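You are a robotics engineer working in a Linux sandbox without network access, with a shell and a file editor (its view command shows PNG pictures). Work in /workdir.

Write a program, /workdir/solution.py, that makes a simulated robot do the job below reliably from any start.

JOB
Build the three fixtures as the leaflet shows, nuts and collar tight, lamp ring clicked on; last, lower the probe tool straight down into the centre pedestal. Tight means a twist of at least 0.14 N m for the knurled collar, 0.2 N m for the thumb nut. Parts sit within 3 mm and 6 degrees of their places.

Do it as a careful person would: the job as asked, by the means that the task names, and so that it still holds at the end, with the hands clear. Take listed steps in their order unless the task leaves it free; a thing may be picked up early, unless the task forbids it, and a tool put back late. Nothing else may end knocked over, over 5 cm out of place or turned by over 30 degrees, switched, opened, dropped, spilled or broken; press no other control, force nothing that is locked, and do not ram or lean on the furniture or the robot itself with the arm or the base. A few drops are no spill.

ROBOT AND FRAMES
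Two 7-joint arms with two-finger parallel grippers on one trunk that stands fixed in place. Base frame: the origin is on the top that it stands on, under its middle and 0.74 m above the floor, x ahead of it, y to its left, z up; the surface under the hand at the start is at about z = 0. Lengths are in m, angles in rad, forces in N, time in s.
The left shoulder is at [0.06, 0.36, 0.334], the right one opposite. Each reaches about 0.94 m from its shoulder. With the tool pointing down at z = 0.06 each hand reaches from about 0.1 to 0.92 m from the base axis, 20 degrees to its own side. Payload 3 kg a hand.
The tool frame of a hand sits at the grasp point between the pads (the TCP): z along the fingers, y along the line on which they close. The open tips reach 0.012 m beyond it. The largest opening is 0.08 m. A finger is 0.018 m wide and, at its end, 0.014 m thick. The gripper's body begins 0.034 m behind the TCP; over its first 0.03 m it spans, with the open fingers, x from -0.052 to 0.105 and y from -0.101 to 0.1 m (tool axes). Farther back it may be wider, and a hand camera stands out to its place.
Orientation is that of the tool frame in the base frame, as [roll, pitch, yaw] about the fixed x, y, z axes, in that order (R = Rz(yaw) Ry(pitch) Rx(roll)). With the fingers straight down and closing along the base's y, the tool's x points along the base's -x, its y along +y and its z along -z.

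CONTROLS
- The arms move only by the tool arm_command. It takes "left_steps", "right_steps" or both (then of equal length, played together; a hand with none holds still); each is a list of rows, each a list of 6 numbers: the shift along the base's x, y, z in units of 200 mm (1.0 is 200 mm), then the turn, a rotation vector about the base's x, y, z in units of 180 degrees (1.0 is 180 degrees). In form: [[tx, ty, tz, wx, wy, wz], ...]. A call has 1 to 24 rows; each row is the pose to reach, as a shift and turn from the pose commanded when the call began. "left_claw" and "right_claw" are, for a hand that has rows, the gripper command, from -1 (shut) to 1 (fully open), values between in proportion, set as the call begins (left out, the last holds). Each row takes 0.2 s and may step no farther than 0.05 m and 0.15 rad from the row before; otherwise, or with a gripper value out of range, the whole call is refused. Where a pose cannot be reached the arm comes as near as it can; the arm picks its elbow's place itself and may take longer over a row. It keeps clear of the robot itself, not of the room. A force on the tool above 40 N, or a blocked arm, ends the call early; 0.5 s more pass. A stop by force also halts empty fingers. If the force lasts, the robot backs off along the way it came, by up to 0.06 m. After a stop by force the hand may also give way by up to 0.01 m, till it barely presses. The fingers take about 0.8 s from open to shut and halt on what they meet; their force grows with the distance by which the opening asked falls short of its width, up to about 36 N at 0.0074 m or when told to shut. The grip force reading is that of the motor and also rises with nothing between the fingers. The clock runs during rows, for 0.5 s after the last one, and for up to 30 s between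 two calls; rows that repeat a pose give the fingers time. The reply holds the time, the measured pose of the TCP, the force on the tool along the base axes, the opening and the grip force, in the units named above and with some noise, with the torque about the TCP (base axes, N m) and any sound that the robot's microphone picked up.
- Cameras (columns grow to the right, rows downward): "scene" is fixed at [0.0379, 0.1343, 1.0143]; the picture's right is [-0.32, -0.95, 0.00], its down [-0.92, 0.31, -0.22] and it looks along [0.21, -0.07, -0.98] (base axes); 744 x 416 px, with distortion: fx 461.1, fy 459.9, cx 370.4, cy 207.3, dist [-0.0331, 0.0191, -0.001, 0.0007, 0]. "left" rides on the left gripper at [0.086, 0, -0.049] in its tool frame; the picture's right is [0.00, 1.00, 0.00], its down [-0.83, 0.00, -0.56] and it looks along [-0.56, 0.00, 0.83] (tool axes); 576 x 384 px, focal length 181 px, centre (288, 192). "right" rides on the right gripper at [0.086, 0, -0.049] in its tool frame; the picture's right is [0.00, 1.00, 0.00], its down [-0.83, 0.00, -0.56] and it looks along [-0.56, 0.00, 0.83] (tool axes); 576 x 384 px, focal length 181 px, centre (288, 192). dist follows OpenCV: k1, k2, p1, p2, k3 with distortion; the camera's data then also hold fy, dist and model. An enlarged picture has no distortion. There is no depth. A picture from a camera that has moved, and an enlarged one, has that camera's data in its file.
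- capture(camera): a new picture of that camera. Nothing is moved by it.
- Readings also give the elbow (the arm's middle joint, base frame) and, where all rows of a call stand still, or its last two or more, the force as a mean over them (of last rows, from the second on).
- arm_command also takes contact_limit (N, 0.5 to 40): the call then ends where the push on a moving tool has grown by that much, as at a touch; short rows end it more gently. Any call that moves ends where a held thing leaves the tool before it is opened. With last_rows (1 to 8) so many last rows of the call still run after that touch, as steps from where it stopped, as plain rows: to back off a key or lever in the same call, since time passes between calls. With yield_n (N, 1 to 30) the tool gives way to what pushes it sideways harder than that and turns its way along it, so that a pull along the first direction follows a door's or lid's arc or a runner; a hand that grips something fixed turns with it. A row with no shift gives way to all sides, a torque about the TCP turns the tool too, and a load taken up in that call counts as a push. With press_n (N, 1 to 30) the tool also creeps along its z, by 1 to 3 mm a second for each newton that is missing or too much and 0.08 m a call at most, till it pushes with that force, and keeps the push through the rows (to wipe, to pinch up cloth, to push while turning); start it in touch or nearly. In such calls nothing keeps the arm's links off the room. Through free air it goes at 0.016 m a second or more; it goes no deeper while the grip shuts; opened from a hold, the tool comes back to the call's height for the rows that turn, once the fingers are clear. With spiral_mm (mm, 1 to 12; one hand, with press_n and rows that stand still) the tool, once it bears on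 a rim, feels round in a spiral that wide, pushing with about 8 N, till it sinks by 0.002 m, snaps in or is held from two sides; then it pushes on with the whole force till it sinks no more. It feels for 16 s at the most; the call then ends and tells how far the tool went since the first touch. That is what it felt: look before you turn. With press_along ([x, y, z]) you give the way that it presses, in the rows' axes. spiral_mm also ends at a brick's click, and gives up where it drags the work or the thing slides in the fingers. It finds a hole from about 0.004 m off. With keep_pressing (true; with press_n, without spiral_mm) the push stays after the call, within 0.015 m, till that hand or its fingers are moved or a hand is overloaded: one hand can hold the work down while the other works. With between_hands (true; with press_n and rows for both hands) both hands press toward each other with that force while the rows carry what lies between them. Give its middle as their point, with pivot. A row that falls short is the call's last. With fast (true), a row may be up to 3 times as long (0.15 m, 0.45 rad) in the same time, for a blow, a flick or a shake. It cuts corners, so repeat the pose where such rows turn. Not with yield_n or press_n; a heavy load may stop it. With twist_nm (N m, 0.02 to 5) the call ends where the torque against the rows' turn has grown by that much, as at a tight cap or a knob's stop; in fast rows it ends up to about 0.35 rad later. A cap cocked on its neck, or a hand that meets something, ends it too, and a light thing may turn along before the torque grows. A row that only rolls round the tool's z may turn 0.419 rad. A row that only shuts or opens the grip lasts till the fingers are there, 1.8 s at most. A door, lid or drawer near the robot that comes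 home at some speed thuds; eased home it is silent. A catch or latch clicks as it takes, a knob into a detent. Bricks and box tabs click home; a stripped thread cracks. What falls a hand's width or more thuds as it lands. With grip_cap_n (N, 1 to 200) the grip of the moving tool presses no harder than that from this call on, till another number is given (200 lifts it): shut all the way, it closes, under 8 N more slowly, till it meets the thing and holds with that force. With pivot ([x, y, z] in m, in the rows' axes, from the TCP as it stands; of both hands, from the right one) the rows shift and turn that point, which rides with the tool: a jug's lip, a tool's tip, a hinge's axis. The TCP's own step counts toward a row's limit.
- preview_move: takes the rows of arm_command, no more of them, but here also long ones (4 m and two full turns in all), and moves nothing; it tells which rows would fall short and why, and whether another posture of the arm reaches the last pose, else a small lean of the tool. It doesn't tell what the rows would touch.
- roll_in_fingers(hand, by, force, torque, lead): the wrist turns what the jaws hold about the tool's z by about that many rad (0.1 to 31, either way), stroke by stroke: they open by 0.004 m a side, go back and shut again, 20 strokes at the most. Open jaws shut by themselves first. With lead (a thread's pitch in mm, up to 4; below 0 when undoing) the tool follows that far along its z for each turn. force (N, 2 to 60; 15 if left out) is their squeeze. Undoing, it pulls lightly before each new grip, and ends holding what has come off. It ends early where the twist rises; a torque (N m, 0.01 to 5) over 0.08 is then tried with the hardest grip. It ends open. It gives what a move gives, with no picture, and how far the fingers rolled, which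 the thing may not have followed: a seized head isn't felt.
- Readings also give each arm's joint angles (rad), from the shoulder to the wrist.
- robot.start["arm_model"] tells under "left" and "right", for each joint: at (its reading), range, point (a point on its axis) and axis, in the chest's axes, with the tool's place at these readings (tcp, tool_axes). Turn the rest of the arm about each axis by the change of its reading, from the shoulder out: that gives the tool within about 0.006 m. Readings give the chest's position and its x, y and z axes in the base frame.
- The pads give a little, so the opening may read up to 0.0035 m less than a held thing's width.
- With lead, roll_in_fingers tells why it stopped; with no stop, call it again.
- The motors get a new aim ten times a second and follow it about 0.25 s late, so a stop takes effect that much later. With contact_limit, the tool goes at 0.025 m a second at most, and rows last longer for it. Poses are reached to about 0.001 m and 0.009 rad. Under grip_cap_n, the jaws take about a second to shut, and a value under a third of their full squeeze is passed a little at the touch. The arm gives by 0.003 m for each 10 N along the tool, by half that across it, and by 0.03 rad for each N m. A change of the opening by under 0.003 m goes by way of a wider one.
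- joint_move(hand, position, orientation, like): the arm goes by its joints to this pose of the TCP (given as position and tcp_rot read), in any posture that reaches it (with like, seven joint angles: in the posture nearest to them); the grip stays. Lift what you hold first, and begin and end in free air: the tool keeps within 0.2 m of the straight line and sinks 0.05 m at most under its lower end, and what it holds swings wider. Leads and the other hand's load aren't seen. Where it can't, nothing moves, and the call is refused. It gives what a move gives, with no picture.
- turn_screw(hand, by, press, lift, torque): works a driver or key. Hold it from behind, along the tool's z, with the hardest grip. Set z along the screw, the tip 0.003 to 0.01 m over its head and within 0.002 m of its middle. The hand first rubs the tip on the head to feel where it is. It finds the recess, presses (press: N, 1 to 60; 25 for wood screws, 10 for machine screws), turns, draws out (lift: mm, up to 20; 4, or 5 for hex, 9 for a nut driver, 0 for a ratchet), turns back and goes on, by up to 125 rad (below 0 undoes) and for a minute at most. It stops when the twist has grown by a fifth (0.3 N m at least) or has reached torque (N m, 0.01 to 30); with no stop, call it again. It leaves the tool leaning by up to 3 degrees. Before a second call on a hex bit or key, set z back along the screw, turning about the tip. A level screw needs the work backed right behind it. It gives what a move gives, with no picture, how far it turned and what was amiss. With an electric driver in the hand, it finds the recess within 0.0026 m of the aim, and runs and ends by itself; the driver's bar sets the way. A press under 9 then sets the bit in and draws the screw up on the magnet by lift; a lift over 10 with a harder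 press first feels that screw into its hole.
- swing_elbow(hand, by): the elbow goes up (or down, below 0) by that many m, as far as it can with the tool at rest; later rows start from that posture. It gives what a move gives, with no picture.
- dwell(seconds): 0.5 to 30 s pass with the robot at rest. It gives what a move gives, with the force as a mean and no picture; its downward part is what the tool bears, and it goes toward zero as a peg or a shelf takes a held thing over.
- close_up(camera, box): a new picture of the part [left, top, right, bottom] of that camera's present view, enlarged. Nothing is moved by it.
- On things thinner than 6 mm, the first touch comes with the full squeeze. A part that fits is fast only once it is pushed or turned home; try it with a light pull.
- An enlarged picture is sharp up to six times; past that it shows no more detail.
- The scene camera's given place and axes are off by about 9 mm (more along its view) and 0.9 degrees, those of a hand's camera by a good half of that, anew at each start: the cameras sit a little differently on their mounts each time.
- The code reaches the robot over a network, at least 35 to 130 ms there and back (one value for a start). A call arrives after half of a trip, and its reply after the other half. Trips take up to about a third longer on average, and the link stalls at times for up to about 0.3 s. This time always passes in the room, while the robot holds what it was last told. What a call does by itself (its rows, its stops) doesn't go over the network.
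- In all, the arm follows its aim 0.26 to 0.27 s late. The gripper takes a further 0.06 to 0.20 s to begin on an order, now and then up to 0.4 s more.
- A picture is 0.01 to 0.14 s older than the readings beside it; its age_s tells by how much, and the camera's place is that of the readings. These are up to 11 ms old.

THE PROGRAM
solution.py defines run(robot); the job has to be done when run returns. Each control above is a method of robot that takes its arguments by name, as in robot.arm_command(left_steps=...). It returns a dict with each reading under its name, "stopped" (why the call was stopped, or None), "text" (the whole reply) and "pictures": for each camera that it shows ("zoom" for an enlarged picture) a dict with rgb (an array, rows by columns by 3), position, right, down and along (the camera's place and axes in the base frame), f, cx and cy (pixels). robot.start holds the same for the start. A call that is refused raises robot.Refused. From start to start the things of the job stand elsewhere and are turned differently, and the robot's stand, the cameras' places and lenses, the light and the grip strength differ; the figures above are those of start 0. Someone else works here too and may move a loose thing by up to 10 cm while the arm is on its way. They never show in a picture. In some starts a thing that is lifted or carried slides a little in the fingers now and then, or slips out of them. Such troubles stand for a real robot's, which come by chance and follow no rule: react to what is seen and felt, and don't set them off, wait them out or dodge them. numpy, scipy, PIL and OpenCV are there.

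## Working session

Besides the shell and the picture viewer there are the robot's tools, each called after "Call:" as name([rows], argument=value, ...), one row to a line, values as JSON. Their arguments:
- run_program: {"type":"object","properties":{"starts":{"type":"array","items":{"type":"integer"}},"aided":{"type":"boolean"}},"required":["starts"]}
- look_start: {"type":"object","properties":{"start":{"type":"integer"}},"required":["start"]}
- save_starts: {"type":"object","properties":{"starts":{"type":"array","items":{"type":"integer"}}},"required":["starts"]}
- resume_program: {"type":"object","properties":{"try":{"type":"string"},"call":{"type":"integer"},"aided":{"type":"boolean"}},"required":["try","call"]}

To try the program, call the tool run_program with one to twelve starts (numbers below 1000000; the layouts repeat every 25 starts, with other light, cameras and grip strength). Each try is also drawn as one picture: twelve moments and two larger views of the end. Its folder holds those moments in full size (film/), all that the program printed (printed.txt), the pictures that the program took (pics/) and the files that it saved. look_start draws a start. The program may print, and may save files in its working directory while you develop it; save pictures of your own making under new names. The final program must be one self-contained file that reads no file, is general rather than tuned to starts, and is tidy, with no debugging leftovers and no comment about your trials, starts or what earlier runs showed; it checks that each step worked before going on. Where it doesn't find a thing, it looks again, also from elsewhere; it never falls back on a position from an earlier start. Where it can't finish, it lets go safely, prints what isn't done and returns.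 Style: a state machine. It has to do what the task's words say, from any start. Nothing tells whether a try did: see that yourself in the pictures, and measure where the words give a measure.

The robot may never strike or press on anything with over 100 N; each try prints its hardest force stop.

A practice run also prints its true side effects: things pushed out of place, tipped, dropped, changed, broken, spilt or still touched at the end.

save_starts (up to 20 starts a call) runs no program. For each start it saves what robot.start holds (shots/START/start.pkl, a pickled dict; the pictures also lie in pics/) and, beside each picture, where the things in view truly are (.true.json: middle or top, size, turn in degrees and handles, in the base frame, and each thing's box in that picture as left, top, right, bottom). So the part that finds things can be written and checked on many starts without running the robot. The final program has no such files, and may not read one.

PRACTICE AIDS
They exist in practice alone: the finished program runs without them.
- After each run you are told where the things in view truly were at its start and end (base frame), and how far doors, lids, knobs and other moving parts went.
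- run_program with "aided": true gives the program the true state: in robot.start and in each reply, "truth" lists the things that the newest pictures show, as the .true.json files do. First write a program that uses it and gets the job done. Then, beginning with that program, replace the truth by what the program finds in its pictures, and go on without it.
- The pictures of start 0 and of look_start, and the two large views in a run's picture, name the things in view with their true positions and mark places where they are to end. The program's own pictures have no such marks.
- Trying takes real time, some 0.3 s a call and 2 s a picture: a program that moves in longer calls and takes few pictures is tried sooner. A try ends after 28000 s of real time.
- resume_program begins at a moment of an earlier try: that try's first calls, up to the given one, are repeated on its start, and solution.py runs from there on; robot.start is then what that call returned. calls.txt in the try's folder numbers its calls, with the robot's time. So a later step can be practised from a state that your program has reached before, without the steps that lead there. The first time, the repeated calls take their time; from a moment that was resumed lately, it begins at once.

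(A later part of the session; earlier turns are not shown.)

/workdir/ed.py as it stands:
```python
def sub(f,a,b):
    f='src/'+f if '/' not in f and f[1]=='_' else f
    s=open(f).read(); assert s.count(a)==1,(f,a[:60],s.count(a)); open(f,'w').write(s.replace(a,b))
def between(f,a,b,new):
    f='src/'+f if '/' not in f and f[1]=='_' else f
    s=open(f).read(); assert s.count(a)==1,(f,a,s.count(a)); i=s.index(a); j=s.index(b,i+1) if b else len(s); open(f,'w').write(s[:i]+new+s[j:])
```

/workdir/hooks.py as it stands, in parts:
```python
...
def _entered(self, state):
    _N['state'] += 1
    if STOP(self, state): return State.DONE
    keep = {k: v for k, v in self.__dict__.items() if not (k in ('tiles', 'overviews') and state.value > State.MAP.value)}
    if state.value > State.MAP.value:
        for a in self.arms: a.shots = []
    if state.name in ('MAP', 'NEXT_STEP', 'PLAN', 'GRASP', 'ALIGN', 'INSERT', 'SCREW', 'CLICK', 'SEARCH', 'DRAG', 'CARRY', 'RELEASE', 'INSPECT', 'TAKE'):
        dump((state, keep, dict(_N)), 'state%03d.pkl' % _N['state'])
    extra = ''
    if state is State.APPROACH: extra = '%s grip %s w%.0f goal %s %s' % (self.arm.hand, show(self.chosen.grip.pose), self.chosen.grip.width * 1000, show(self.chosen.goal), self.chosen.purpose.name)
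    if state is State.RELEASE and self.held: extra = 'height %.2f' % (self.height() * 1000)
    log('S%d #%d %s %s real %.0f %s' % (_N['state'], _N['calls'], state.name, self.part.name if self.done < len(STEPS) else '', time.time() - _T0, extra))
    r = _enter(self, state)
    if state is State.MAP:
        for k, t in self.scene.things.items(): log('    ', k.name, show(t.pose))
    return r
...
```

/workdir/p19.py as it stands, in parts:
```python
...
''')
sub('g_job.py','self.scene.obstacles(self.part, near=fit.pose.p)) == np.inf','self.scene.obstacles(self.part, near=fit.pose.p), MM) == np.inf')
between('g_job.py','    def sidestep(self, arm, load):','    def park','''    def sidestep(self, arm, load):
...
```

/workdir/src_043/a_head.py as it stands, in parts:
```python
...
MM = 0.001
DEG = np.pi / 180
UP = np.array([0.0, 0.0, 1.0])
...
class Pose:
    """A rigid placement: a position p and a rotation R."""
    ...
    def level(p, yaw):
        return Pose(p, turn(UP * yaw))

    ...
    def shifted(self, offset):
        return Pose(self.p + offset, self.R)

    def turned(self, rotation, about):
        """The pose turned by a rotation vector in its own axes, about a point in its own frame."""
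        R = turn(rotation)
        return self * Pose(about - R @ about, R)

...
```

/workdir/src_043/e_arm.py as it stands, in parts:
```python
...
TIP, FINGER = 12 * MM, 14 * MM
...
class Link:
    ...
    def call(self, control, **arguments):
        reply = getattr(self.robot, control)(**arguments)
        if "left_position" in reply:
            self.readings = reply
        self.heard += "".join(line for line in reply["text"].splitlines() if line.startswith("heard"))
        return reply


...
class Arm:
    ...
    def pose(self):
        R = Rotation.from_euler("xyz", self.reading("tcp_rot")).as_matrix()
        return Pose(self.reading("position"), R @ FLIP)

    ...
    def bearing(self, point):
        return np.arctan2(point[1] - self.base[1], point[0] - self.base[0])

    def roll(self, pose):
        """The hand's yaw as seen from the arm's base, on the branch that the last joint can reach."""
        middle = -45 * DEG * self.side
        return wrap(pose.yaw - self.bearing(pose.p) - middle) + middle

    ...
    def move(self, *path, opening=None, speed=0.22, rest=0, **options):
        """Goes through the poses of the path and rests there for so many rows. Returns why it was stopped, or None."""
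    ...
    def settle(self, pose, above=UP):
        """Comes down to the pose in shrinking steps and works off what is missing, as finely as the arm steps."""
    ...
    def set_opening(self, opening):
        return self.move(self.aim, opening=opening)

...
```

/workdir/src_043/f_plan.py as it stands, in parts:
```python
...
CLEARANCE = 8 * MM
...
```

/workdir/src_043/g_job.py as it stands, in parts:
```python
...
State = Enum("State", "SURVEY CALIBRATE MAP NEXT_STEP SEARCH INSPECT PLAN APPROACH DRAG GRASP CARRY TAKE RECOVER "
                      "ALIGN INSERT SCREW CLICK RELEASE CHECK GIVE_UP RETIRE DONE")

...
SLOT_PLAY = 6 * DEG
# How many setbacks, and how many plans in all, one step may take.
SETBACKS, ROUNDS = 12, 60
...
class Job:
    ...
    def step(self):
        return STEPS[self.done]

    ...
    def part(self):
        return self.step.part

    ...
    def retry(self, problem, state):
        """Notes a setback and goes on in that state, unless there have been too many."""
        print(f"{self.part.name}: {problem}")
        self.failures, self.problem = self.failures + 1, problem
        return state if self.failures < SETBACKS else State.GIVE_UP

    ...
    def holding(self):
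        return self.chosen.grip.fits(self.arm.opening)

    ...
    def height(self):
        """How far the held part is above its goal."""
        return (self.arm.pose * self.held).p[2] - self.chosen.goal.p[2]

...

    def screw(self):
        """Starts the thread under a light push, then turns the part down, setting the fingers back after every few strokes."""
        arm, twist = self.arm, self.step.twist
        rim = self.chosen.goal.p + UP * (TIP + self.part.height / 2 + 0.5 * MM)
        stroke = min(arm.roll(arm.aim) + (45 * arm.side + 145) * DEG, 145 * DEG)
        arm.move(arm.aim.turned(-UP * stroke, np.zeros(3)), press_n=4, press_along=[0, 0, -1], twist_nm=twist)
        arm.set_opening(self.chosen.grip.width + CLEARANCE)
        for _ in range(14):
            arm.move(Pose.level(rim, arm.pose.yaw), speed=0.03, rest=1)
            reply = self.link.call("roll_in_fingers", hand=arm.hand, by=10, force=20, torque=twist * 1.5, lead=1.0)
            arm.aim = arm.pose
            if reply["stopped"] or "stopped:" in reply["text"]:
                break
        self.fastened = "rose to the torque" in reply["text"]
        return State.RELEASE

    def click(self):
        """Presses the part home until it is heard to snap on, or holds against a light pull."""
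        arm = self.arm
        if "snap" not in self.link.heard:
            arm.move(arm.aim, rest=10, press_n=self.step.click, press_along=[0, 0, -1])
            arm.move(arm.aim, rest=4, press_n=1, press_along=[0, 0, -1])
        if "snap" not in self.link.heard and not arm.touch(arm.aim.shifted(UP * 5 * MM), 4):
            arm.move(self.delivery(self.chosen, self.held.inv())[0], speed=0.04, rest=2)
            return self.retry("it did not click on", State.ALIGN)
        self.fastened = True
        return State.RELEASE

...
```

```bash
cd /workdir && ls runs/044_start13 runs/044_start6 | head -60; grep -n "SCREW" runs/044_start13/log.txt; sed -n '/ SCREW /,$p' runs/044_start13/log.txt | grep -v FIT | sed -E 's/q\[[^]]*\]//' | cut -c1-420 | head -40
```

```text
runs/044_start13:
calls.txt
film
film.png
fit001.jpg
fit001.pkl
fit002.jpg
fit002.pkl
fit003.jpg
fit003.pkl
fit004.jpg
fit004.pkl
fit005.jpg
fit005.pkl
fit006.jpg
fit006.pkl
fit007.jpg
fit007.pkl
fit008.jpg
fit008.pkl
fit009.jpg
fit009.pkl
log.txt
pics
printed.txt
solution.py
state003.pkl
state004.pkl
state005.pkl
state007.pkl
state008.pkl
state009.pkl
state011.pkl
state013.pkl
state014.pkl
state015.pkl
state016.pkl
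state017.pkl
state019.pkl
state020.pkl
state021.pkl
state023.pkl
state024.pkl
state025.pkl
state026.pkl
state027.pkl

runs/044_start6:
calls.txt
film
film.png
fit001.jpg
fit001.pkl
fit002.jpg
fit002.pkl
fit003.jpg
fit003.pkl
fit004.jpg
fit004.pkl
fit005.jpg
141:S27 #107 SCREW first thumb nut real 182 
S27 #107 SCREW first thumb nut real 182 
  *#108 t198 l19  {'press_n': 4, 'press_along': [0, 0, -1], 'twist_nm': 0.2} -> (309.3 36.2 49.0 y170.1 t0.4) o23.7 F[-5.2, 4.7, 3.0] T[0.09, 0.0, 0.01]  
   #109 t199 l1  {'left_claw': -0.19} -> (309.4 36.2 49.1 y170.1 t0.4) o33.0 F[-0.6, -0.3, 0.0] T[0.0, -0.01, 0.0]  
   #110 t200 l2   -> (310.4 34.5 44.6 y170.1 t0.1) o33.0 F[0.3, -0.3, -1.2] T[-0.01, -0.02, 0.01]  
  *#111 t263 l0 roll_in_fingers {'by': 20, 'force': 20, 'torque': 0.3, 'lead': 1.0} -> (310.1 35.9 42.7 y69.5 t0.9) o37.8 F[-0.2, 0.5, 0.2] T[-0.01, -0.03, 0.02]  fingers rolled: 17.453 | strokes: 7
  *nut height 3.44 sup 0.97
   #113 t264 l2   -> (309.7 35.8 44.6 y69.5 t0.2) o37.8 F[1.0, 0.0, 0.4] T[0.0, -0.03, -0.01]  
  *#114 t314 l0 roll_in_fingers {'by': 10, 'force': 20, 'torque': 0.3, 'lead': 1.0} -> (309.8 35.8 42.4 y-143.7 t0.6) o37.8 F[-0.5, -0.3, 0.4] T[0.02, -0.01, 0.01]  fingers rolled: 10.001 | strokes: 5
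  *nut height 1.53 sup 0.98
   #116 t318 l19   -> (310.3 35.4 49.5 y7.7 t0.4) o37.8 F[0.9, 0.5, -0.3] T[-0.04, 0.02, -0.01]  
   #117 t319 l3   -> (309.9 35.9 45.2 y7.4 t0.4) o37.8 F[-0.5, 0.1, -0.1] T[-0.01, 0.04, -0.02]  
   #118 t320 l1  {'left_claw': -1.0} -> (309.9 36.2 45.2 y7.4 t0.4) o23.7 F[0.7, -0.4, 0.4] T[0.03, -0.05, -0.04]  
   #119 t325 l19  {'twist_nm': 0.3} -> (310.1 36.3 44.8 y-142.8 t0.4) o23.7 F[0.1, -3.3, -0.8] T[0.02, -0.03, 0.0]  
  *TQ 0.012 [0.0, 0.0, 0.04, 0.01, 0.01] grip 29.1 o 0.0237 yaw -142.8
   #120 t332 l1  {'left_claw': -0.19} -> (310.5 36.9 46.0 y-142.3 t0.5) o32.7 F[-0.6, -0.2, 0.1] T[-0.02, 0.04, 0.0]  
  *nut height 1.21 sup 0.98
   #122 t336 l19   -> (309.5 36.0 49.5 y8.1 t0.2) o32.7 F[-0.8, -0.1, -0.2] T[0.0, -0.03, -0.01]  
   #123 t338 l3   -> (309.3 36.3 46.2 y7.9 t0.2) o32.7 F[0.4, 0.8, -0.3] T[-0.01, 0.01, -0.02]  
   #124 t339 l4   -> (310.0 34.9 45.2 y7.9 t0.2) o32.7 F[0.3, 0.6, 0.0] T[-0.04, -0.02, 0.0]  
   #125 t340 l4   -> (310.7 36.6 44.2 y7.9 t0.2) o32.7 F[-0.1, -0.3, 0.2] T[0.0, 0.0, 0.01]  
   #126 t342 l4   -> (308.6 35.6 45.4 y7.9 t0.3) o32.7 F[0.0, -0.6, 0.6] T[-0.01, 0.0, 0.01]  
   #127 t343 l1  {'left_claw': -1.0} -> (308.7 35.8 45.6 y7.4 t0.2) o23.6 F[-0.2, 0.8, 1.4] T[0.03, 0.01, -0.01]  
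   #128 t347 l19  {'twist_nm': 0.3} -> (310.7 36.3 45.3 y-142.5 t0.2) o23.6 F[2.7, 0.7, -0.1] T[-0.01, 0.02, -0.03]  
  *TQ -0.014 [-0.01, -0.04, 0.0, -0.01, -0.01] grip 29.2 o 0.0236 yaw -142.5
   #129 t354 l1  {'left_claw': -0.19} -> (309.5 36.1 45.3 y-142.6 t0.4) o33.0 F[0.1, -0.3, -0.8] T[-0.02, 0.01, 0.01]  
  *nut height 0.55 sup 0.93
   #131 t359 l19   -> (308.4 35.1 48.1 y7.8 t0.4) o33.0 F[0.5, -0.5, -0.3] T[0.01, -0.02, -0.02]  
   #132 t360 l3   -> (308.4 35.2 45.3 y7.6 t0.4) o33.0 F[0.5, -0.1, 0.1] T[-0.05, 0.01, -0.02]  
   #133 t361 l4   -> (308.5 35.3 44.7 y7.6 t0.4) o33.0 F[0.4, 0.0, -0.1] T[-0.01, -0.01, -0.01]  
   #134 t363 l4   -> (309.6 36.3 45.8 y7.6 t0.3) o33.0 F[-0.1, 0.4, -0.8] T[-0.02, 0.01, 0.01]  
   #135 t364 l4   -> (309.3 34.0 44.2 y7.6 t0.3) o33.0 F[0.2, 0.6, 0.2] T[-0.02, 0.0, -0.03]  
   #136 t365 l1  {'left_claw': -1.0} -> (308.8 35.9 43.9 y7.7 t0.1) o23.7 F[-0.4, 3.4, 1.6] T[0.07, 0.05, 0.05]  
   #137 t370 l19  {'twist_nm': 0.3} -> (310.7 36.4 43.6 y-141.9 t0.2) o23.7 F[3.1, 0.3, 0.2] T[-0.02, -0.02, 0.18]  
  *TQ 0.080 [0.11, 0.09, 0.07, 0.05, 0.08] grip 28.9 o 0.0237 yaw -142.1
   #138 t376 l1  {'left_claw': -0.19} -> (309.5 35.9 44.6 y-142.2 t0.1) o32.7 F[0.6, -1.4, -1.1] T[0.01, 0.0, -0.03]  
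  *nut height 0.44 sup 0.97
   #140 t381 l19   -> (308.4 34.1 49.9 y7.4 t0.2) o32.7 F[0.3, -0.8, 0.0] T[-0.02, 0.01, 0.03]  
   #141 t382 l3   -> (309.9 35.0 46.6 y7.2 t0.2) o32.7 F[-0.1, -0.6, 0.5] T[0.02, -0.01, 0.0]  
   #142 t384 l4   -> (309.1 34.7 47.2 y7.2 t0.2) o32.7 F[-0.2, 0.2, 0.0] T[0.01, 0.03, -0.01]  
   #143 t385 l4   -> (310.2 35.9 44.5 y7.7 t0.3) o32.7 F[-0.5, 0.5, -1.1] T[0.0, 0.01, -0.02]  
```

```bash
cd /workdir && grep -h "roll_in_fingers" runs/043_start12/log.txt runs/043_start13/log.txt | sed -E 's/q\[[^]]*\]//; s/\{[^}]*\}//; s/F\[[^]]*\]//' | cut -c1-260
```

```text
  *#238 t467 l0 roll_in_fingers  -> (309.8 36.0 43.1 y136.8 t0.3) o38.5  T[0.0, -0.04, -0.04]  fingers rolled: 10.001 | strokes: 5
  *#240 t509 l0 roll_in_fingers  -> (310.2 36.1 44.4 y103.1 t0.4) o38.4  T[0.0, -0.01, 0.01]  fingers rolled: 10.001 | strokes: 4
  *#242 t558 l0 roll_in_fingers  -> (310.1 35.8 44.1 y-110.6 t0.6) o38.4  T[0.0, 0.03, 0.0]  fingers rolled: 10.001 | strokes: 5
  *#244 t587 l0 roll_in_fingers  -> (310.0 36.1 45.0 y102.8 t0.1) o38.6  T[0.0, -0.02, 0.0]  fingers rolled: 5.69 | strokes: 4 | stopped: the twist at the wrist rose to the torque asked for
  *#297 t711 l0 roll_in_fingers  -> (310.0 -209.2 41.8 y121.7 t0.9) o38.2  T[-0.03, 0.04, 0.0]  fingers rolled: 10.001 | strokes: 4
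  *#299 t752 l0 roll_in_fingers  -> (310.0 -208.8 43.8 y88.2 t0.5) o37.8  T[-0.01, -0.04, 0.03]  fingers rolled: 10.001 | strokes: 4
  *#301 t802 l0 roll_in_fingers  -> (310.0 -209.1 43.3 y-124.8 t0.6) o37.9  T[0.03, -0.02, 0.01]  fingers rolled: 10.001 | strokes: 5
  *#303 t845 l0 roll_in_fingers  -> (309.8 -209.1 45.1 y-157.4 t0.4) o37.5  T[0.01, 0.0, 0.01]  fingers rolled: 10.001 | strokes: 5
  *#305 t894 l0 roll_in_fingers  -> (309.9 -209.0 47.6 y170.4 t0.1) o37.8  T[0.0, 0.0, 0.02]  fingers rolled: 10.001 | strokes: 5
  *#307 t942 l0 roll_in_fingers  -> (309.5 -208.7 47.9 y137.7 t0.6) o37.6  T[-0.01, -0.02, 0.0]  fingers rolled: 10.001 | strokes: 5
  *#309 t982 l0 roll_in_fingers  -> (310.0 -208.9 44.9 y-110.1 t0.4) o37.6  T[-0.02, 0.0, 0.01]  fingers rolled: 1.204 | strokes: 5 | stopped: the twist at the wrist rose to the torque asked for
  *#571 t1462 r0 roll_in_fingers  -> (309.9 -50.5 61.6 y-81.8 t0.1) o42.3  T[-0.01, 0.03, 0.06]  fingers rolled: 10.001 | strokes: 4
  *#573 t1510 r0 roll_in_fingers  -> (310.0 -50.1 63.6 y98.2 t0.1) o43.1  T[-0.01, 0.03, 0.01]  fingers rolled: 6.946 | strokes: 5 | stopped: the twist at the wrist rose to the torque asked for
  *#200 t387 l0 roll_in_fingers  -> (309.9 36.0 42.3 y136.4 t0.4) o38.1  T[0.01, 0.02, 0.03]  fingers rolled: 10.001 | strokes: 5
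  *#202 t427 l0 roll_in_fingers  -> (309.9 36.0 44.2 y103.1 t0.4) o37.9  T[0.01, -0.03, -0.02]  fingers rolled: 10.001 | strokes: 4
  *#204 t476 l0 roll_in_fingers  -> (310.0 35.9 43.5 y-110.1 t0.7) o37.8  T[-0.01, 0.02, -0.01]  fingers rolled: 10.001 | strokes: 5
  *#206 t519 l0 roll_in_fingers  -> (310.0 35.9 45.0 y-144.0 t0.2) o38.3  T[0.01, 0.0, 0.02]  fingers rolled: 10.001 | strokes: 5
  *#208 t567 l0 roll_in_fingers  -> (309.3 35.6 48.6 y-177.4 t0.6) o37.7  T[-0.01, 0.01, 0.01]  fingers rolled: 10.001 | strokes: 5
  *#210 t624 l0 roll_in_fingers  -> (309.8 36.3 48.9 y-29.6 t0.6) o37.6  T[0.01, -0.03, 0.02]  fingers rolled: 10.001 | strokes: 7
  *#212 t674 l0 roll_in_fingers  -> (310.1 36.0 49.1 y-62.4 t0.4) o37.6  T[0.04, -0.01, 0.02]  fingers rolled: 10.001 | strokes: 6
  *#214 t712 l0 roll_in_fingers  -> (310.0 36.7 46.7 y84.1 t0.3) o38.1  T[0.0, 0.01, -0.02]  fingers rolled: 10.001 | strokes: 4
  *#216 t752 l0 roll_in_fingers  -> (309.8 35.8 46.3 y-172.1 t0.1) o24.1  T[0.08, -0.01, -0.01]  stopped: the force on the tool passed its limit at 40 N (the readings are from after the stop) | fingers rolled: 5.288 | strokes: 5
  *#232 t808 l0 roll_in_fingers  -> (309.9 35.8 48.4 y81.9 t0.2) o37.7  T[0.01, 0.02, -0.03]  fingers rolled: 10.001 | strokes: 4
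  *#234 t860 l0 roll_in_fingers  -> (310.1 36.4 48.0 y-130.9 t0.5) o37.8  T[0.0, -0.02, 0.01]  fingers rolled: 10.001 | strokes: 5
  *#236 t906 l0 roll_in_fingers  -> (309.6 35.8 48.7 y-164.3 t0.2) o37.9  T[0.01, 0.0, 0.02]  fingers rolled: 10.001 | strokes: 5
  *#238 t954 l0 roll_in_fingers  -> (308.6 37.5 47.9 y162.5 t0.3) o38.3  T[-0.02, 0.03, -0.03]  fingers rolled: 10.001 | strokes: 6
  *#240 t999 l0 roll_in_fingers  -> (310.4 37.3 47.4 y129.8 t0.3) o38.0  T[0.02, 0.01, 0.0]  fingers rolled: 10.001 | strokes: 5
  *#242 t1043 l0 roll_in_fingers  -> (309.9 36.3 47.8 y97.3 t0.6) o38.6  T[-0.02, 0.0, 0.01]  fingers rolled: 10.001 | strokes: 4
  *#244 t1107 l0 roll_in_fingers  -> (310.0 35.8 47.8 y-115.8 t0.2) o38.0  T[0.03, 0.0, -0.02]  fingers rolled: 10.001 | strokes: 7
  *#246 t1159 l0 roll_in_fingers  -> (309.7 36.6 47.8 y-147.4 t0.4) o38.3  T[0.02, -0.01, -0.01]  fingers rolled: 10.001 | strokes: 6
  *#248 t1200 l0 roll_in_fingers  -> (309.9 36.0 48.0 y137.7 t0.2) o38.7  T[-0.02, 0.0, 0.02]  fingers rolled: 7.54 | strokes: 5 | stopped: the twist at the wrist rose to the torque asked for
  *#372 t1449 l0 roll_in_fingers  -> (309.8 -208.5 43.3 y122.2 t0.4) o38.0  T[0.02, 0.01, 0.02]  fingers rolled: 10.001 | strokes: 4
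  *#374 t1490 l0 roll_in_fingers  -> (310.0 -209.1 44.2 y89.3 t0.4) o38.0  T[0.01, -0.02, 0.03]  fingers rolled: 10.001 | strokes: 4
  *#376 t1540 l0 roll_in_fingers  -> (310.0 -209.0 45.7 y-124.0 t0.4) o37.8  T[-0.02, 0.03, 0.01]  fingers rolled: 10.001 | strokes: 5
  *#378 t1583 l0 roll_in_fingers  -> (310.3 -209.0 44.6 y-156.7 t0.3) o37.5  T[0.0, 0.02, 0.02]  fingers rolled: 10.001 | strokes: 5
  *#380 t1639 l0 roll_in_fingers  -> (310.2 -208.8 48.1 y-114.2 t0.4) o38.4  T[0.01, -0.01, -0.02]  fingers rolled: 8.587 | strokes: 7 | stopped: the twist at the wrist rose to the torque asked for
  *#618 t2059 r0 roll_in_fingers  -> (310.1 -50.3 62.0 y-82.2 t0.3) o41.8  T[-0.03, -0.02, 0.01]  fingers rolled: 10.001 | strokes: 4
  *#620 t2105 r0 roll_in_fingers  -> (310.0 -50.4 63.3 y58.9 t0.2) o42.1  T[-0.02, 0.0, 0.02]  fingers rolled: 6.528 | strokes: 5 | stopped: the twist at the wrist rose to the torque asked for
```

```bash
cd /workdir && for d in runs/038_start6 runs/040_start5 runs/041_start5 runs/043_start12 runs/043_start13; do grep -E "twist_nm" $d/log.txt | sed -E 's/q\[[^]]*\]//; s/\{[^}]*\}//' | cut -c1-160; done; sed -n '/ SCREW /,$p' runs/044_start13/log.txt | grep twist_nm | sed -E 's/q\[[^]]*\]//' | cut -c1-330; grep -n "grew\|stopped" runs/044_start13/calls.txt | head -5
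```

```text
  *#209 t349 l19   -> (310.3 35.9 50.0 y169.9 t0.1) o23.5 F[1.9, 1.4, 3.1] T[0.0, -0.07, -0.01]  
  *#270 t776 l19   -> (310.2 -209.2 53.5 y139.9 t0.3) o23.5 F[-0.9, -2.1, 2.7] T[0.09, 0.02, 0.03]  
  *#545 t1698 r12   -> (309.6 -49.8 68.0 y-48.7 t0.5) o26.8 F[-0.4, -0.1, 2.8] T[-0.08, 0.09, 0.02]  
  *#236 t428 l19   -> (310.2 36.1 50.4 y169.9 t0.2) o24.1 F[-1.6, 1.3, 3.6] T[-0.02, 0.0, 0.04]  
  *#170 t294 l19   -> (310.9 36.1 50.5 y169.9 t0.3) o24.2 F[2.9, -4.2, 3.5] T[0.08, 0.02, -0.01]  
  *#225 t582 l19   -> (310.3 -209.1 53.2 y139.6 t0.2) o23.8 F[-0.1, 0.8, 3.2] T[-0.01, -0.03, -0.04]  
  *#482 t1204 r14   -> (310.1 -49.4 67.6 y-48.9 t0.3) o26.9 F[1.4, -6.0, 5.0] T[-0.14, 0.05, 0.0]  
  *#235 t423 l19   -> (309.6 36.1 50.1 y170.1 t0.0) o23.9 F[-4.4, 2.3, 5.9] T[-0.02, 0.05, 0.02]  
  *#294 t668 l19   -> (309.8 -209.0 52.9 y154.9 t0.1) o23.8 F[-3.8, 1.0, 4.3] T[0.01, -0.02, 0.03]  
  *#568 t1420 r14   -> (311.0 -50.3 67.2 y-48.6 t0.2) o27.0 F[-5.6, -3.9, 4.1] T[-0.13, 0.06, 0.01]  
  *#197 t344 l19   -> (309.8 36.0 49.4 y169.9 t0.2) o23.9 F[0.9, 3.7, 4.8] T[-0.01, 0.04, 0.0]  
  *#229 t769 l19   -> (310.0 35.5 44.7 y-64.5 t0.1) o23.7 F[-1.3, -1.2, -0.3] T[0.06, -0.08, -0.03]  stop row 3: the torque grew by the amount asked
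  *#369 t1406 l19   -> (309.6 -208.8 53.0 y155.0 t0.2) o23.7 F[-1.8, 5.6, 2.9] T[-0.05, -0.01, 0.02]  
  *#615 t2016 r14   -> (309.8 -50.0 69.9 y-48.7 t0.4) o26.1 F[-1.8, -1.4, 3.6] T[-0.08, 0.06, 0.02]  
  *#108 t198 l19  {'press_n': 4, 'press_along': [0, 0, -1], 'twist_nm': 0.2} -> (309.3 36.2 49.0 y170.1 t0.4) o23.7 F[-5.2, 4.7, 3.0] T[0.09, 0.0, 0.01]  
   #119 t325 l19  {'twist_nm': 0.3} -> (310.1 36.3 44.8 y-142.8 t0.4) o23.7 F[0.1, -3.3, -0.8] T[0.02, -0.03, 0.0]  
   #128 t347 l19  {'twist_nm': 0.3} -> (310.7 36.3 45.3 y-142.5 t0.2) o23.6 F[2.7, 0.7, -0.1] T[-0.01, 0.02, -0.03]  
   #137 t370 l19  {'twist_nm': 0.3} -> (310.7 36.4 43.6 y-141.9 t0.2) o23.7 F[3.1, 0.3, 0.2] T[-0.02, -0.02, 0.18]  
  *#145 t388 l19  {'twist_nm': 0.3} -> (309.9 36.1 44.5 y-0.3 t0.1) o23.8 F[-0.6, 0.4, 1.1] T[0.06, 0.07, -0.12]  stop row 3: the torque grew by the amount asked
  *#152 t401 l19  {'twist_nm': 0.3} -> (309.9 36.0 45.1 y-2.7 t0.1) o23.8 F[-0.8, 1.0, -0.5] T[-0.12, 0.02, 0.15]  stop row 3: the torque grew by the amount asked
  *#158 t412 l19  {'twist_nm': 0.3} -> (310.1 36.0 44.6 y-3.6 t0.1) o23.7 F[-0.6, 1.0, 0.6] T[0.08, 0.01, -0.01]  stop row 3: the torque grew by the amount asked
  *#165 t425 l19  {'twist_nm': 0.3} -> (310.5 36.0 42.8 y-4.6 t0.0) o23.6 F[-0.8, 0.5, -0.7] T[-0.2, 0.05, 0.14]  stop row 3: the torque grew by the amount asked
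  *#171 t440 l19  {'twist_nm': 0.3} -> (310.1 35.8 47.1 y-98.5 t0.2) o23.8 F[0.0, -1.2, -0.3] T[0.0, -0.05, -0.07]  stop row 15: the torque grew by the amount asked
   #177 t460 l19  {'twist_nm': 0.6} -> (310.1 36.0 45.2 y-142.4 t0.1) o24.2 F[-2.8, 1.1, 0.3] T[0.02, 0.05, 0.14]  
```

```bash
cd /workdir && cat > p20.py <<'E'
from ed import *
between('g_job.py','    def screw(self):','    def click(self):','''    def rim(self, yaw):
        """The hand's pose with its fingertips on the rim of the screwed part."""
        return Pose.level(self.chosen.goal.p + UP * (TIP + self.part.height / 2 + 0.5 * MM), yaw)

    def screw(self):
        """Starts the thread under a light push, then runs the part nearly down, setting the fingers back after every few strokes."""
        arm, twist = self.arm, self.step.twist + TWIST_MARGINS[0]
        stroke = min(arm.roll(arm.aim) + (45 * arm.side + 145) * DEG, 145 * DEG)
        stopped = arm.move(arm.aim.turned(-UP * stroke, np.zeros(3)), press_n=4, press_along=[0, 0, -1], twist_nm=twist)
        angle = 0 if stopped else 2 * np.pi * (min(self.height(), self.step.thread) / PITCH - 0.7)
        arm.set_opening(self.chosen.grip.width + CLEARANCE)
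        while angle > 2:
            arm.move(self.rim(arm.pose.yaw), speed=0.03, rest=1)
            reply = self.link.call("roll_in_fingers", hand=arm.hand, by=min(angle, 11.2), force=20, torque=twist, lead=PITCH / MM)
            arm.aim = arm.pose
            angle = 0 if reply["stopped"] or "stopped:" in reply["text"] else angle - 11.2
        return State.TIGHTEN

    def tighten(self):
        """Turns the part on with the hardest grip, stroke by stroke, until the wrist feels the twist."""
        arm = self.arm
        start = self.rim(arm.bearing(self.chosen.goal.p) + 60 * DEG)
        for margin in TWIST_MARGINS:
            arm.set_opening(self.chosen.grip.width + CLEARANCE)
            arm.move(start.shifted(UP * 4 * MM))
            arm.settle(start)
            arm.set_opening(0)
            if not self.holding():
                break
            stopped = arm.move(start.turned(-UP * 150 * DEG, np.zeros(3)), twist_nm=self.step.twist + margin)
            arm.aim = arm.pose
            self.fastened = "torque grew" in (stopped or "")
            if self.fastened:
                return State.RELEASE
        return self.retry("it did not get tight", State.RELEASE)

''')
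sub('g_job.py','"ALIGN INSERT SCREW CLICK','"ALIGN INSERT SCREW TIGHTEN CLICK')
sub('g_job.py','''# How many setbacks,''','''# The threads' pitch, and by how much each tightening stroke may exceed the twist that is asked for.
PITCH, TWIST_MARGINS = 1 * MM, [0.08] * 8 + [0.03] * 4
# How many setbacks,''')
E
python3 p20.py && sed -i "s/'SCREW', 'CLICK'/'SCREW', 'TIGHTEN', 'CLICK'/" hooks.py && ./build.sh && grep -n "torque grew" runs/044_start13/printed.txt runs/044_start13/calls.txt | head -3; grep -n '"stopped"\|stop row' hooks.py | head
```

```text
50:    said = re.sub('the force on the tool changed by as much as was asked[^|]*', 'TOUCH', said).replace('; the commanded pose is now the measured one', '').replace(' tool went since the first touch', '').replace('it sank and bears again, or is held from two sides', 'SANK').replace('stopped in row', 'stop row').replace(' (right hand)', '').replace(' (left hand)', '')
```

```bash
cd /workdir && grep -h "did not get there" runs/*/log.txt | sort | uniq -c | head; tail -3 runs/044_start13/calls.txt; grep -n "145" runs/044_start13/calls.txt | head -3
```

```text
      1 PRINT green cell: the arm did not get there (stopped in row 13 (right hand): the force on the tool passed its limit at 43 N (the readings are from after the stop) (hand on the other arm); the commanded pose is now the measured one)
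      1 PRINT green cell: the arm did not get there (stopped in row 21 (left hand): the force on the tool passed its limit at 44 N (the readings are from after the stop) (hand on the other arm); the commanded pose is now the measured one)
      4 PRINT knurled collar: the arm did not get there (it found no way there; nothing moved)
      2 PRINT nest base: the arm did not get there (it found no way there; nothing moved)
      1 PRINT pedestal block: the arm did not get there (it found no way there; nothing moved)
      1 PRINT pedestal block: the arm did not get there (out of reach)
222 465.5 s dwell
223 466.7 s arm_command
224 466.8 s close_up
145:145 364.2 s arm_command
```

Call:
run_program(starts=[14,15])

```text
start 14: the program ran to its end; ended at 1477 s after 683 calls; force stops 0; side effects: none; picture: runs/045_start14/film.png
truly, at the start (base frame, m): rotary base middle [0.186, 0.147, 0.009], turned -94.0 degrees; steel plate middle [0.27, 0.236, 0.003], turned -95.0 degrees; chrome barrel middle [0.405, 0.288, 0.022], turned -90.0 degrees; blue ring middle [0.191, 0.324, 0.005], turned -65.0 degrees; brass core middle [0.405, 0.246, 0.02], turned -90.0 degrees; trial key tool middle [0.405, -0.325, 0.056], turned -90.0 degrees; pedestal block middle [0.248, -0.458, 0.02], turned -128.0 degrees; green cell middle [0.337, 0.283, 0.013], turned -78.0 degrees; spring contact middle [0.405, 0.204, 0.024], turned -90.0 degrees; pedestal barrel middle [0.405, 0.162, 0.035], turned -90.0 degrees; trial probe tool middle [0.405, -0.269, 0.047], turned -90.0 degrees; nest base middle [0.144, -0.216, 0.006], turned -126.0 degrees; reader housing middle [0.295, -0.316, 0.007], turned -73.0 degrees; trial stylus tool middle [0.405, -0.381,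 0.047], turned -90.0 degrees; knurled collar middle [0.207, 0.239, 0.007], turned -62.0 degrees; lamp ring middle [0.293, 0.327, 0.005], turned -103.0 degrees
truly, at the end (base frame, m): rotary base middle [0.31, 0.068, 0.021], turned -90.0 degrees; steel plate middle [0.311, 0.082, 0.027], turned -90.0 degrees; chrome barrel middle [0.311, 0.082, 0.034], turned -90.0 degrees; blue ring middle [0.311, 0.082, 0.034], turned -30.0 degrees; brass core middle [0.311, 0.082, 0.045], turned -91.0 degrees; trial key tool middle [0.311, 0.082, 0.07], turned -90.0 degrees; pedestal block middle [0.321, -0.05, 0.032], turned -90.0 degrees; green cell middle [0.346, -0.05, 0.031], turned -138.0 degrees; spring contact middle [0.309, -0.05, 0.042], turned -91.0 degrees; pedestal barrel middle [0.309, -0.05, 0.063], turned -92.0 degrees; trial probe tool middle [0.31, -0.049, 0.094], turned -90.0 degrees; nest base middle [0.31, -0.172, 0.018], turned -90.0 degrees; reader housing middle [0.31, -0.156, 0.028], turned -90.0 degrees; trial stylus tool middle [0.314, -0.173, 0.057], turned -90.0 degrees; knurled collar middle [0.31, -0.05, 0.053], turned -91.0 degrees; lamp ring middle [0.309, -0.05, 0.092], turned -163.0 degrees
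nest base: it is not where it was
green cell: it is not where it was
knurled collar: it did not go in

start 15: the program ran to its end; ended at 1324 s after 598 calls; force stops 1, the hardest at 40 N; side effects: none; picture: runs/045_start15/film.png
truly, at the start (base frame, m): rotary base middle [0.209, 0.121, 0.009], turned -95.0 degrees; steel plate middle [0.277, 0.199, 0.003], turned -91.0 degrees; chrome barrel middle [0.405, 0.287, 0.022], turned -89.0 degrees; blue ring middle [0.167, 0.269, 0.005], turned -60.0 degrees; brass core middle [0.405, 0.246, 0.02], turned -90.0 degrees; trial key tool middle [0.405, -0.325, 0.056], turned -90.0 degrees; pedestal block middle [0.262, -0.417, 0.02], turned -127.0 degrees; green cell middle [0.364, 0.286, 0.013], turned -92.0 degrees; spring contact middle [0.405, 0.204, 0.024], turned -90.0 degrees; pedestal barrel middle [0.405, 0.162, 0.035], turned -90.0 degrees; trial probe tool middle [0.405, -0.269, 0.047], turned -90.0 degrees; nest base middle [0.14, -0.192, 0.006], turned -114.0 degrees; reader housing middle [0.23, -0.312, 0.007], turned -113.0 degrees; trial stylus tool middle [0.405, -0.381, 0.047], turned -90.0 degrees; knurled collar middle [0.32, 0.33, 0.007], turned -60.0 degrees; lamp ring middle [0.232, 0.311, 0.005], turned -85.0 degrees
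truly, at the end (base frame, m): rotary base middle [0.31, 0.068, 0.021], turned -90.0 degrees; steel plate middle [0.31, 0.082, 0.027], turned 90.0 degrees; chrome barrel middle [0.31, 0.082, 0.034], turned -105.0 degrees; blue ring middle [0.311, 0.081, 0.034], turned 75.0 degrees; brass core middle [0.31, 0.082, 0.045], turned -90.0 degrees; trial key tool middle [0.31, 0.082, 0.07], turned -90.0 degrees; pedestal block middle [0.321, -0.05, 0.032], turned -89.0 degrees; green cell middle [0.346, -0.05, 0.031], turned -137.0 degrees; spring contact middle [0.31, -0.05, 0.042], turned -89.0 degrees; pedestal barrel middle [0.31, -0.05, 0.063], turned -89.0 degrees; trial probe tool middle [0.309, -0.05, 0.094], turned -90.0 degrees; nest base middle [0.31, -0.172, 0.018], turned -90.0 degrees; reader housing middle [0.31, -0.156, 0.028], turned -90.0 degrees; trial stylus tool middle [0.315, -0.173, 0.057], turned -90.0 degrees; knurled collar middle [0.31, -0.05, 0.053], turned -56.0 degrees; lamp ring middle [0.31, -0.05, 0.092], turned -129.0 degrees
```

```bash
cd /workdir; ./ls1 runs/045_start14 runs/045_start15; for s in 14 15; do grep -E "twist_nm|roll_in" runs/045_start$s/log.txt | sed -E 's/q\[[^]]*\]//; s/\{[^}]*\}//; s/F\[[^]]*\]//' | cut -c1-200; done; grep -B8 -A6 "passed its limit" runs/045_start15/log.txt | sed -E 's/q\[[^]]*\]//' | cut -c1-300
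```

```text
== runs/045_start14
S14 133s pedestal block: fetchR seatR spiral
S30 194s nest base: seatL [is not where was] search×2 insp seatL
S106 667s blue ring: fetchL fetchL dragL search×2 insp fetchL seatL
S142 765s green cell: seatR [is not where was] search×2 insp seatR
S167 854s knurled collar: fetchL seatR spiral [did not go in] spiral
S230 1154s stylus tool: seatR spiral
== runs/045_start15
S70 497s chrome barrel: seatL spiral
S123 676s spring contact: seatL 40N!
  *#166 t329 l19   -> (310.3 36.0 50.8 y170.2 t0.2) o23.7  T[0.04, -0.04, -0.01]  
  *#169 t382 l0 roll_in_fingers  -> (309.8 35.9 41.1 y-111.8 t0.7) o37.8  T[0.04, 0.02, -0.02]  fingers rolled: 11.205 | strokes: 6
  *#171 t425 l0 roll_in_fingers  -> (309.8 36.2 42.2 y145.8 t0.5) o37.8  T[0.0, 0.03, 0.03]  fingers rolled: 11.205 | strokes: 5
  *#173 t475 l0 roll_in_fingers  -> (309.6 35.4 43.1 y-118.9 t0.5) o38.0  T[-0.03, -0.04, 0.02]  fingers rolled: 10.908 | strokes: 5
  *#181 t491 l19   -> (310.5 36.6 45.2 y-125.9 t0.2) o23.7  T[-0.03, 0.0, -0.19]  stop row 18: the torque grew by the amount asked
  *#225 t564 l19   -> (310.6 -209.2 52.5 y155.2 t0.5) o23.5  T[-0.07, -0.04, 0.0]  
  *#228 t617 l0 roll_in_fingers  -> (310.1 -208.5 41.8 y-127.2 t0.8) o37.8  T[0.02, -0.04, -0.01]  fingers rolled: 11.205 | strokes: 5
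  *#230 t659 l0 roll_in_fingers  -> (309.8 -208.8 44.0 y130.6 t0.7) o37.8  T[-0.02, 0.0, 0.01]  fingers rolled: 11.205 | strokes: 5
  *#232 t700 l0 roll_in_fingers  -> (309.6 -208.9 43.6 y159.6 t0.4) o37.8  T[0.0, 0.01, -0.01]  fingers rolled: 8.919 | strokes: 4
   #238 t714 l19   -> (310.3 -208.9 45.0 y-156.5 t0.0) o23.8  T[0.06, 0.05, 0.0]  
  *#243 t726 l19   -> (310.3 -208.6 45.0 y-102.1 t0.2) o23.7  T[0.02, 0.0, -0.17]  stop row 13: the torque grew by the amount asked
  *#520 t1155 r15   -> (309.8 -51.5 66.2 y-48.9 t6.3) o27.0  T[-0.28, 0.35, 0.04]  
  *#523 t1208 r0 roll_in_fingers  -> (309.4 -50.3 63.9 y29.5 t0.7) o41.9  T[0.0, 0.03, 0.01]  fingers rolled: 11.205 | strokes: 5
  *#525 t1228 r0 roll_in_fingers  -> (309.7 -50.2 63.9 y19.4 t0.4) o41.9  T[0.03, 0.0, 0.02]  fingers rolled: 3.316 | strokes: 3
  *#530 t1238 r19   -> (310.9 -49.7 65.1 y-15.9 t0.3) o26.4  T[-0.03, -0.01, -0.04]  stop row 17: the torque grew by the amount asked
  *#141 t250 l19   -> (309.9 36.0 50.6 y170.0 t0.2) o23.6  T[-0.05, 0.02, -0.04]  
  *#144 t303 l0 roll_in_fingers  -> (309.8 35.8 41.6 y-112.4 t0.9) o37.8  T[0.01, 0.0, 0.0]  fingers rolled: 11.205 | strokes: 6
  *#146 t346 l0 roll_in_fingers  -> (309.9 36.0 43.4 y145.5 t0.6) o37.8  T[-0.02, 0.0, -0.04]  fingers rolled: 11.205 | strokes: 5
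  *#148 t396 l0 roll_in_fingers  -> (309.5 35.5 43.1 y-119.0 t0.8) o38.1  T[-0.02, 0.0, -0.02]  fingers rolled: 10.908 | strokes: 5
  *#154 t409 l19   -> (310.2 36.7 44.7 y-115.8 t0.4) o23.4  T[-0.04, 0.07, -0.16]  stop row 17: the torque grew by the amount asked
  *#196 t476 l19   -> (310.2 -209.1 52.8 y154.9 t0.2) o23.8  T[-0.01, 0.05, -0.03]  
  *#199 t528 l0 roll_in_fingers  -> (309.7 -209.4 41.9 y-126.9 t0.5) o37.9  T[0.03, -0.01, 0.0]  fingers rolled: 11.205 | strokes: 5
  *#201 t570 l0 roll_in_fingers  -> (310.1 -209.4 44.4 y131.1 t0.8) o37.9  T[-0.03, -0.04, -0.01]  fingers rolled: 11.205 | strokes: 5
  *#203 t610 l0 roll_in_fingers  -> (309.4 -209.1 43.6 y176.4 t0.4) o37.9  T[-0.01, -0.01, -0.01]  fingers rolled: 8.639 | strokes: 4
   #208 t623 l19   -> (310.4 -208.8 44.9 y-156.4 t0.4) o23.6  T[-0.03, 0.0, 0.02]  
  *#214 t636 l19   -> (310.3 -208.4 45.5 y-104.5 t0.1) o23.5  T[0.03, -0.06, -0.24]  stop row 13: the torque grew by the amount asked
  *#446 t1021 r14   -> (309.6 -49.4 67.7 y-48.6 t0.2) o27.0  T[-0.13, 0.01, 0.02]  
  *#449 t1074 r0 roll_in_fingers  -> (309.8 -50.3 62.2 y29.5 t0.6) o42.4  T[0.0, 0.0, 0.01]  fingers rolled: 11.205 | strokes: 5
  *#451 t1105 r0 roll_in_fingers  -> (310.1 -50.3 63.4 y64.0 t0.1) o43.1  T[-0.01, -0.02, 0.02]  fingers rolled: 5.707 | strokes: 4
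  *#456 t1112 r19   -> (309.7 -48.7 64.8 y99.1 t0.1) o26.8  T[-0.04, 0.0, -0.15]  stop row 3: the torque grew by the amount asked
   #368 preview ok
   #369 t883 l4   -> (309.5 -49.5 110.4 y-59.9 t0.2) o9.8 F[0.0, 0.5, -0.9] T[-0.01, 0.0, 0.01]  
S128 #369 ALIGN spring contact real 689 
  FIT56 in_hand spring contact sup 0.88 n165 d=[ 0.18 -0.25  0.07] (309.7 -50.0 68.1 y-89.9 t0.3)
    slid 0.88 0.90 [ 1.27  0.04 -1.42] [-1.37  2.5   0.  ]
  FIT57 refine pedestal block sup 0.69 n421 d=[-0.22  0.32 -0.  ] (320.7 -49.6 12.0 y-89.6 t0.2)
S129 #370 INSERT spring contact real 691 
   #371 t885 l4   -> (310.0 -48.6 95.4 y-60.0 t0.2) o9.8 F[-0.1, -0.6, 0.2] T[-0.04, -0.01, -0.01]  
  *#372 t888 l15  {'contact_limit': 7} -> (309.7 -48.6 64.2 y-59.9 t0.2) o9.8 F[0.2, -0.6, 0.9] T[0.01, 0.0, 0.0]  stop row 15: the force on the tool passed its limit at 40 N (the readings are from after the stop)
S130 #372 RELEASE spring contact real 694 height -0.25
   #373 t889 l1  {'left_claw': -0.535} -> (309.7 -48.6 64.2 y-59.9 t0.2) o18.8 F[-1.0, -0.3, -0.2] T[0.04, 0.01, -0.04]  
   #374 t891 l5   -> (309.8 -48.4 109.6 y-59.9 t0.2) o18.8 F[-1.3, -0.5, 0.0] T[0.01, -0.02, -0.04]  
S131 #374 CHECK spring contact real 696 
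  FIT58 refine spring contact sup 1.00 n117 d=[ 0.04 -0.08  0.03] (310.0 -49.3 22.1 y-90.0 t0.0)
S132 #375 PLAN spring contact real 697 
```

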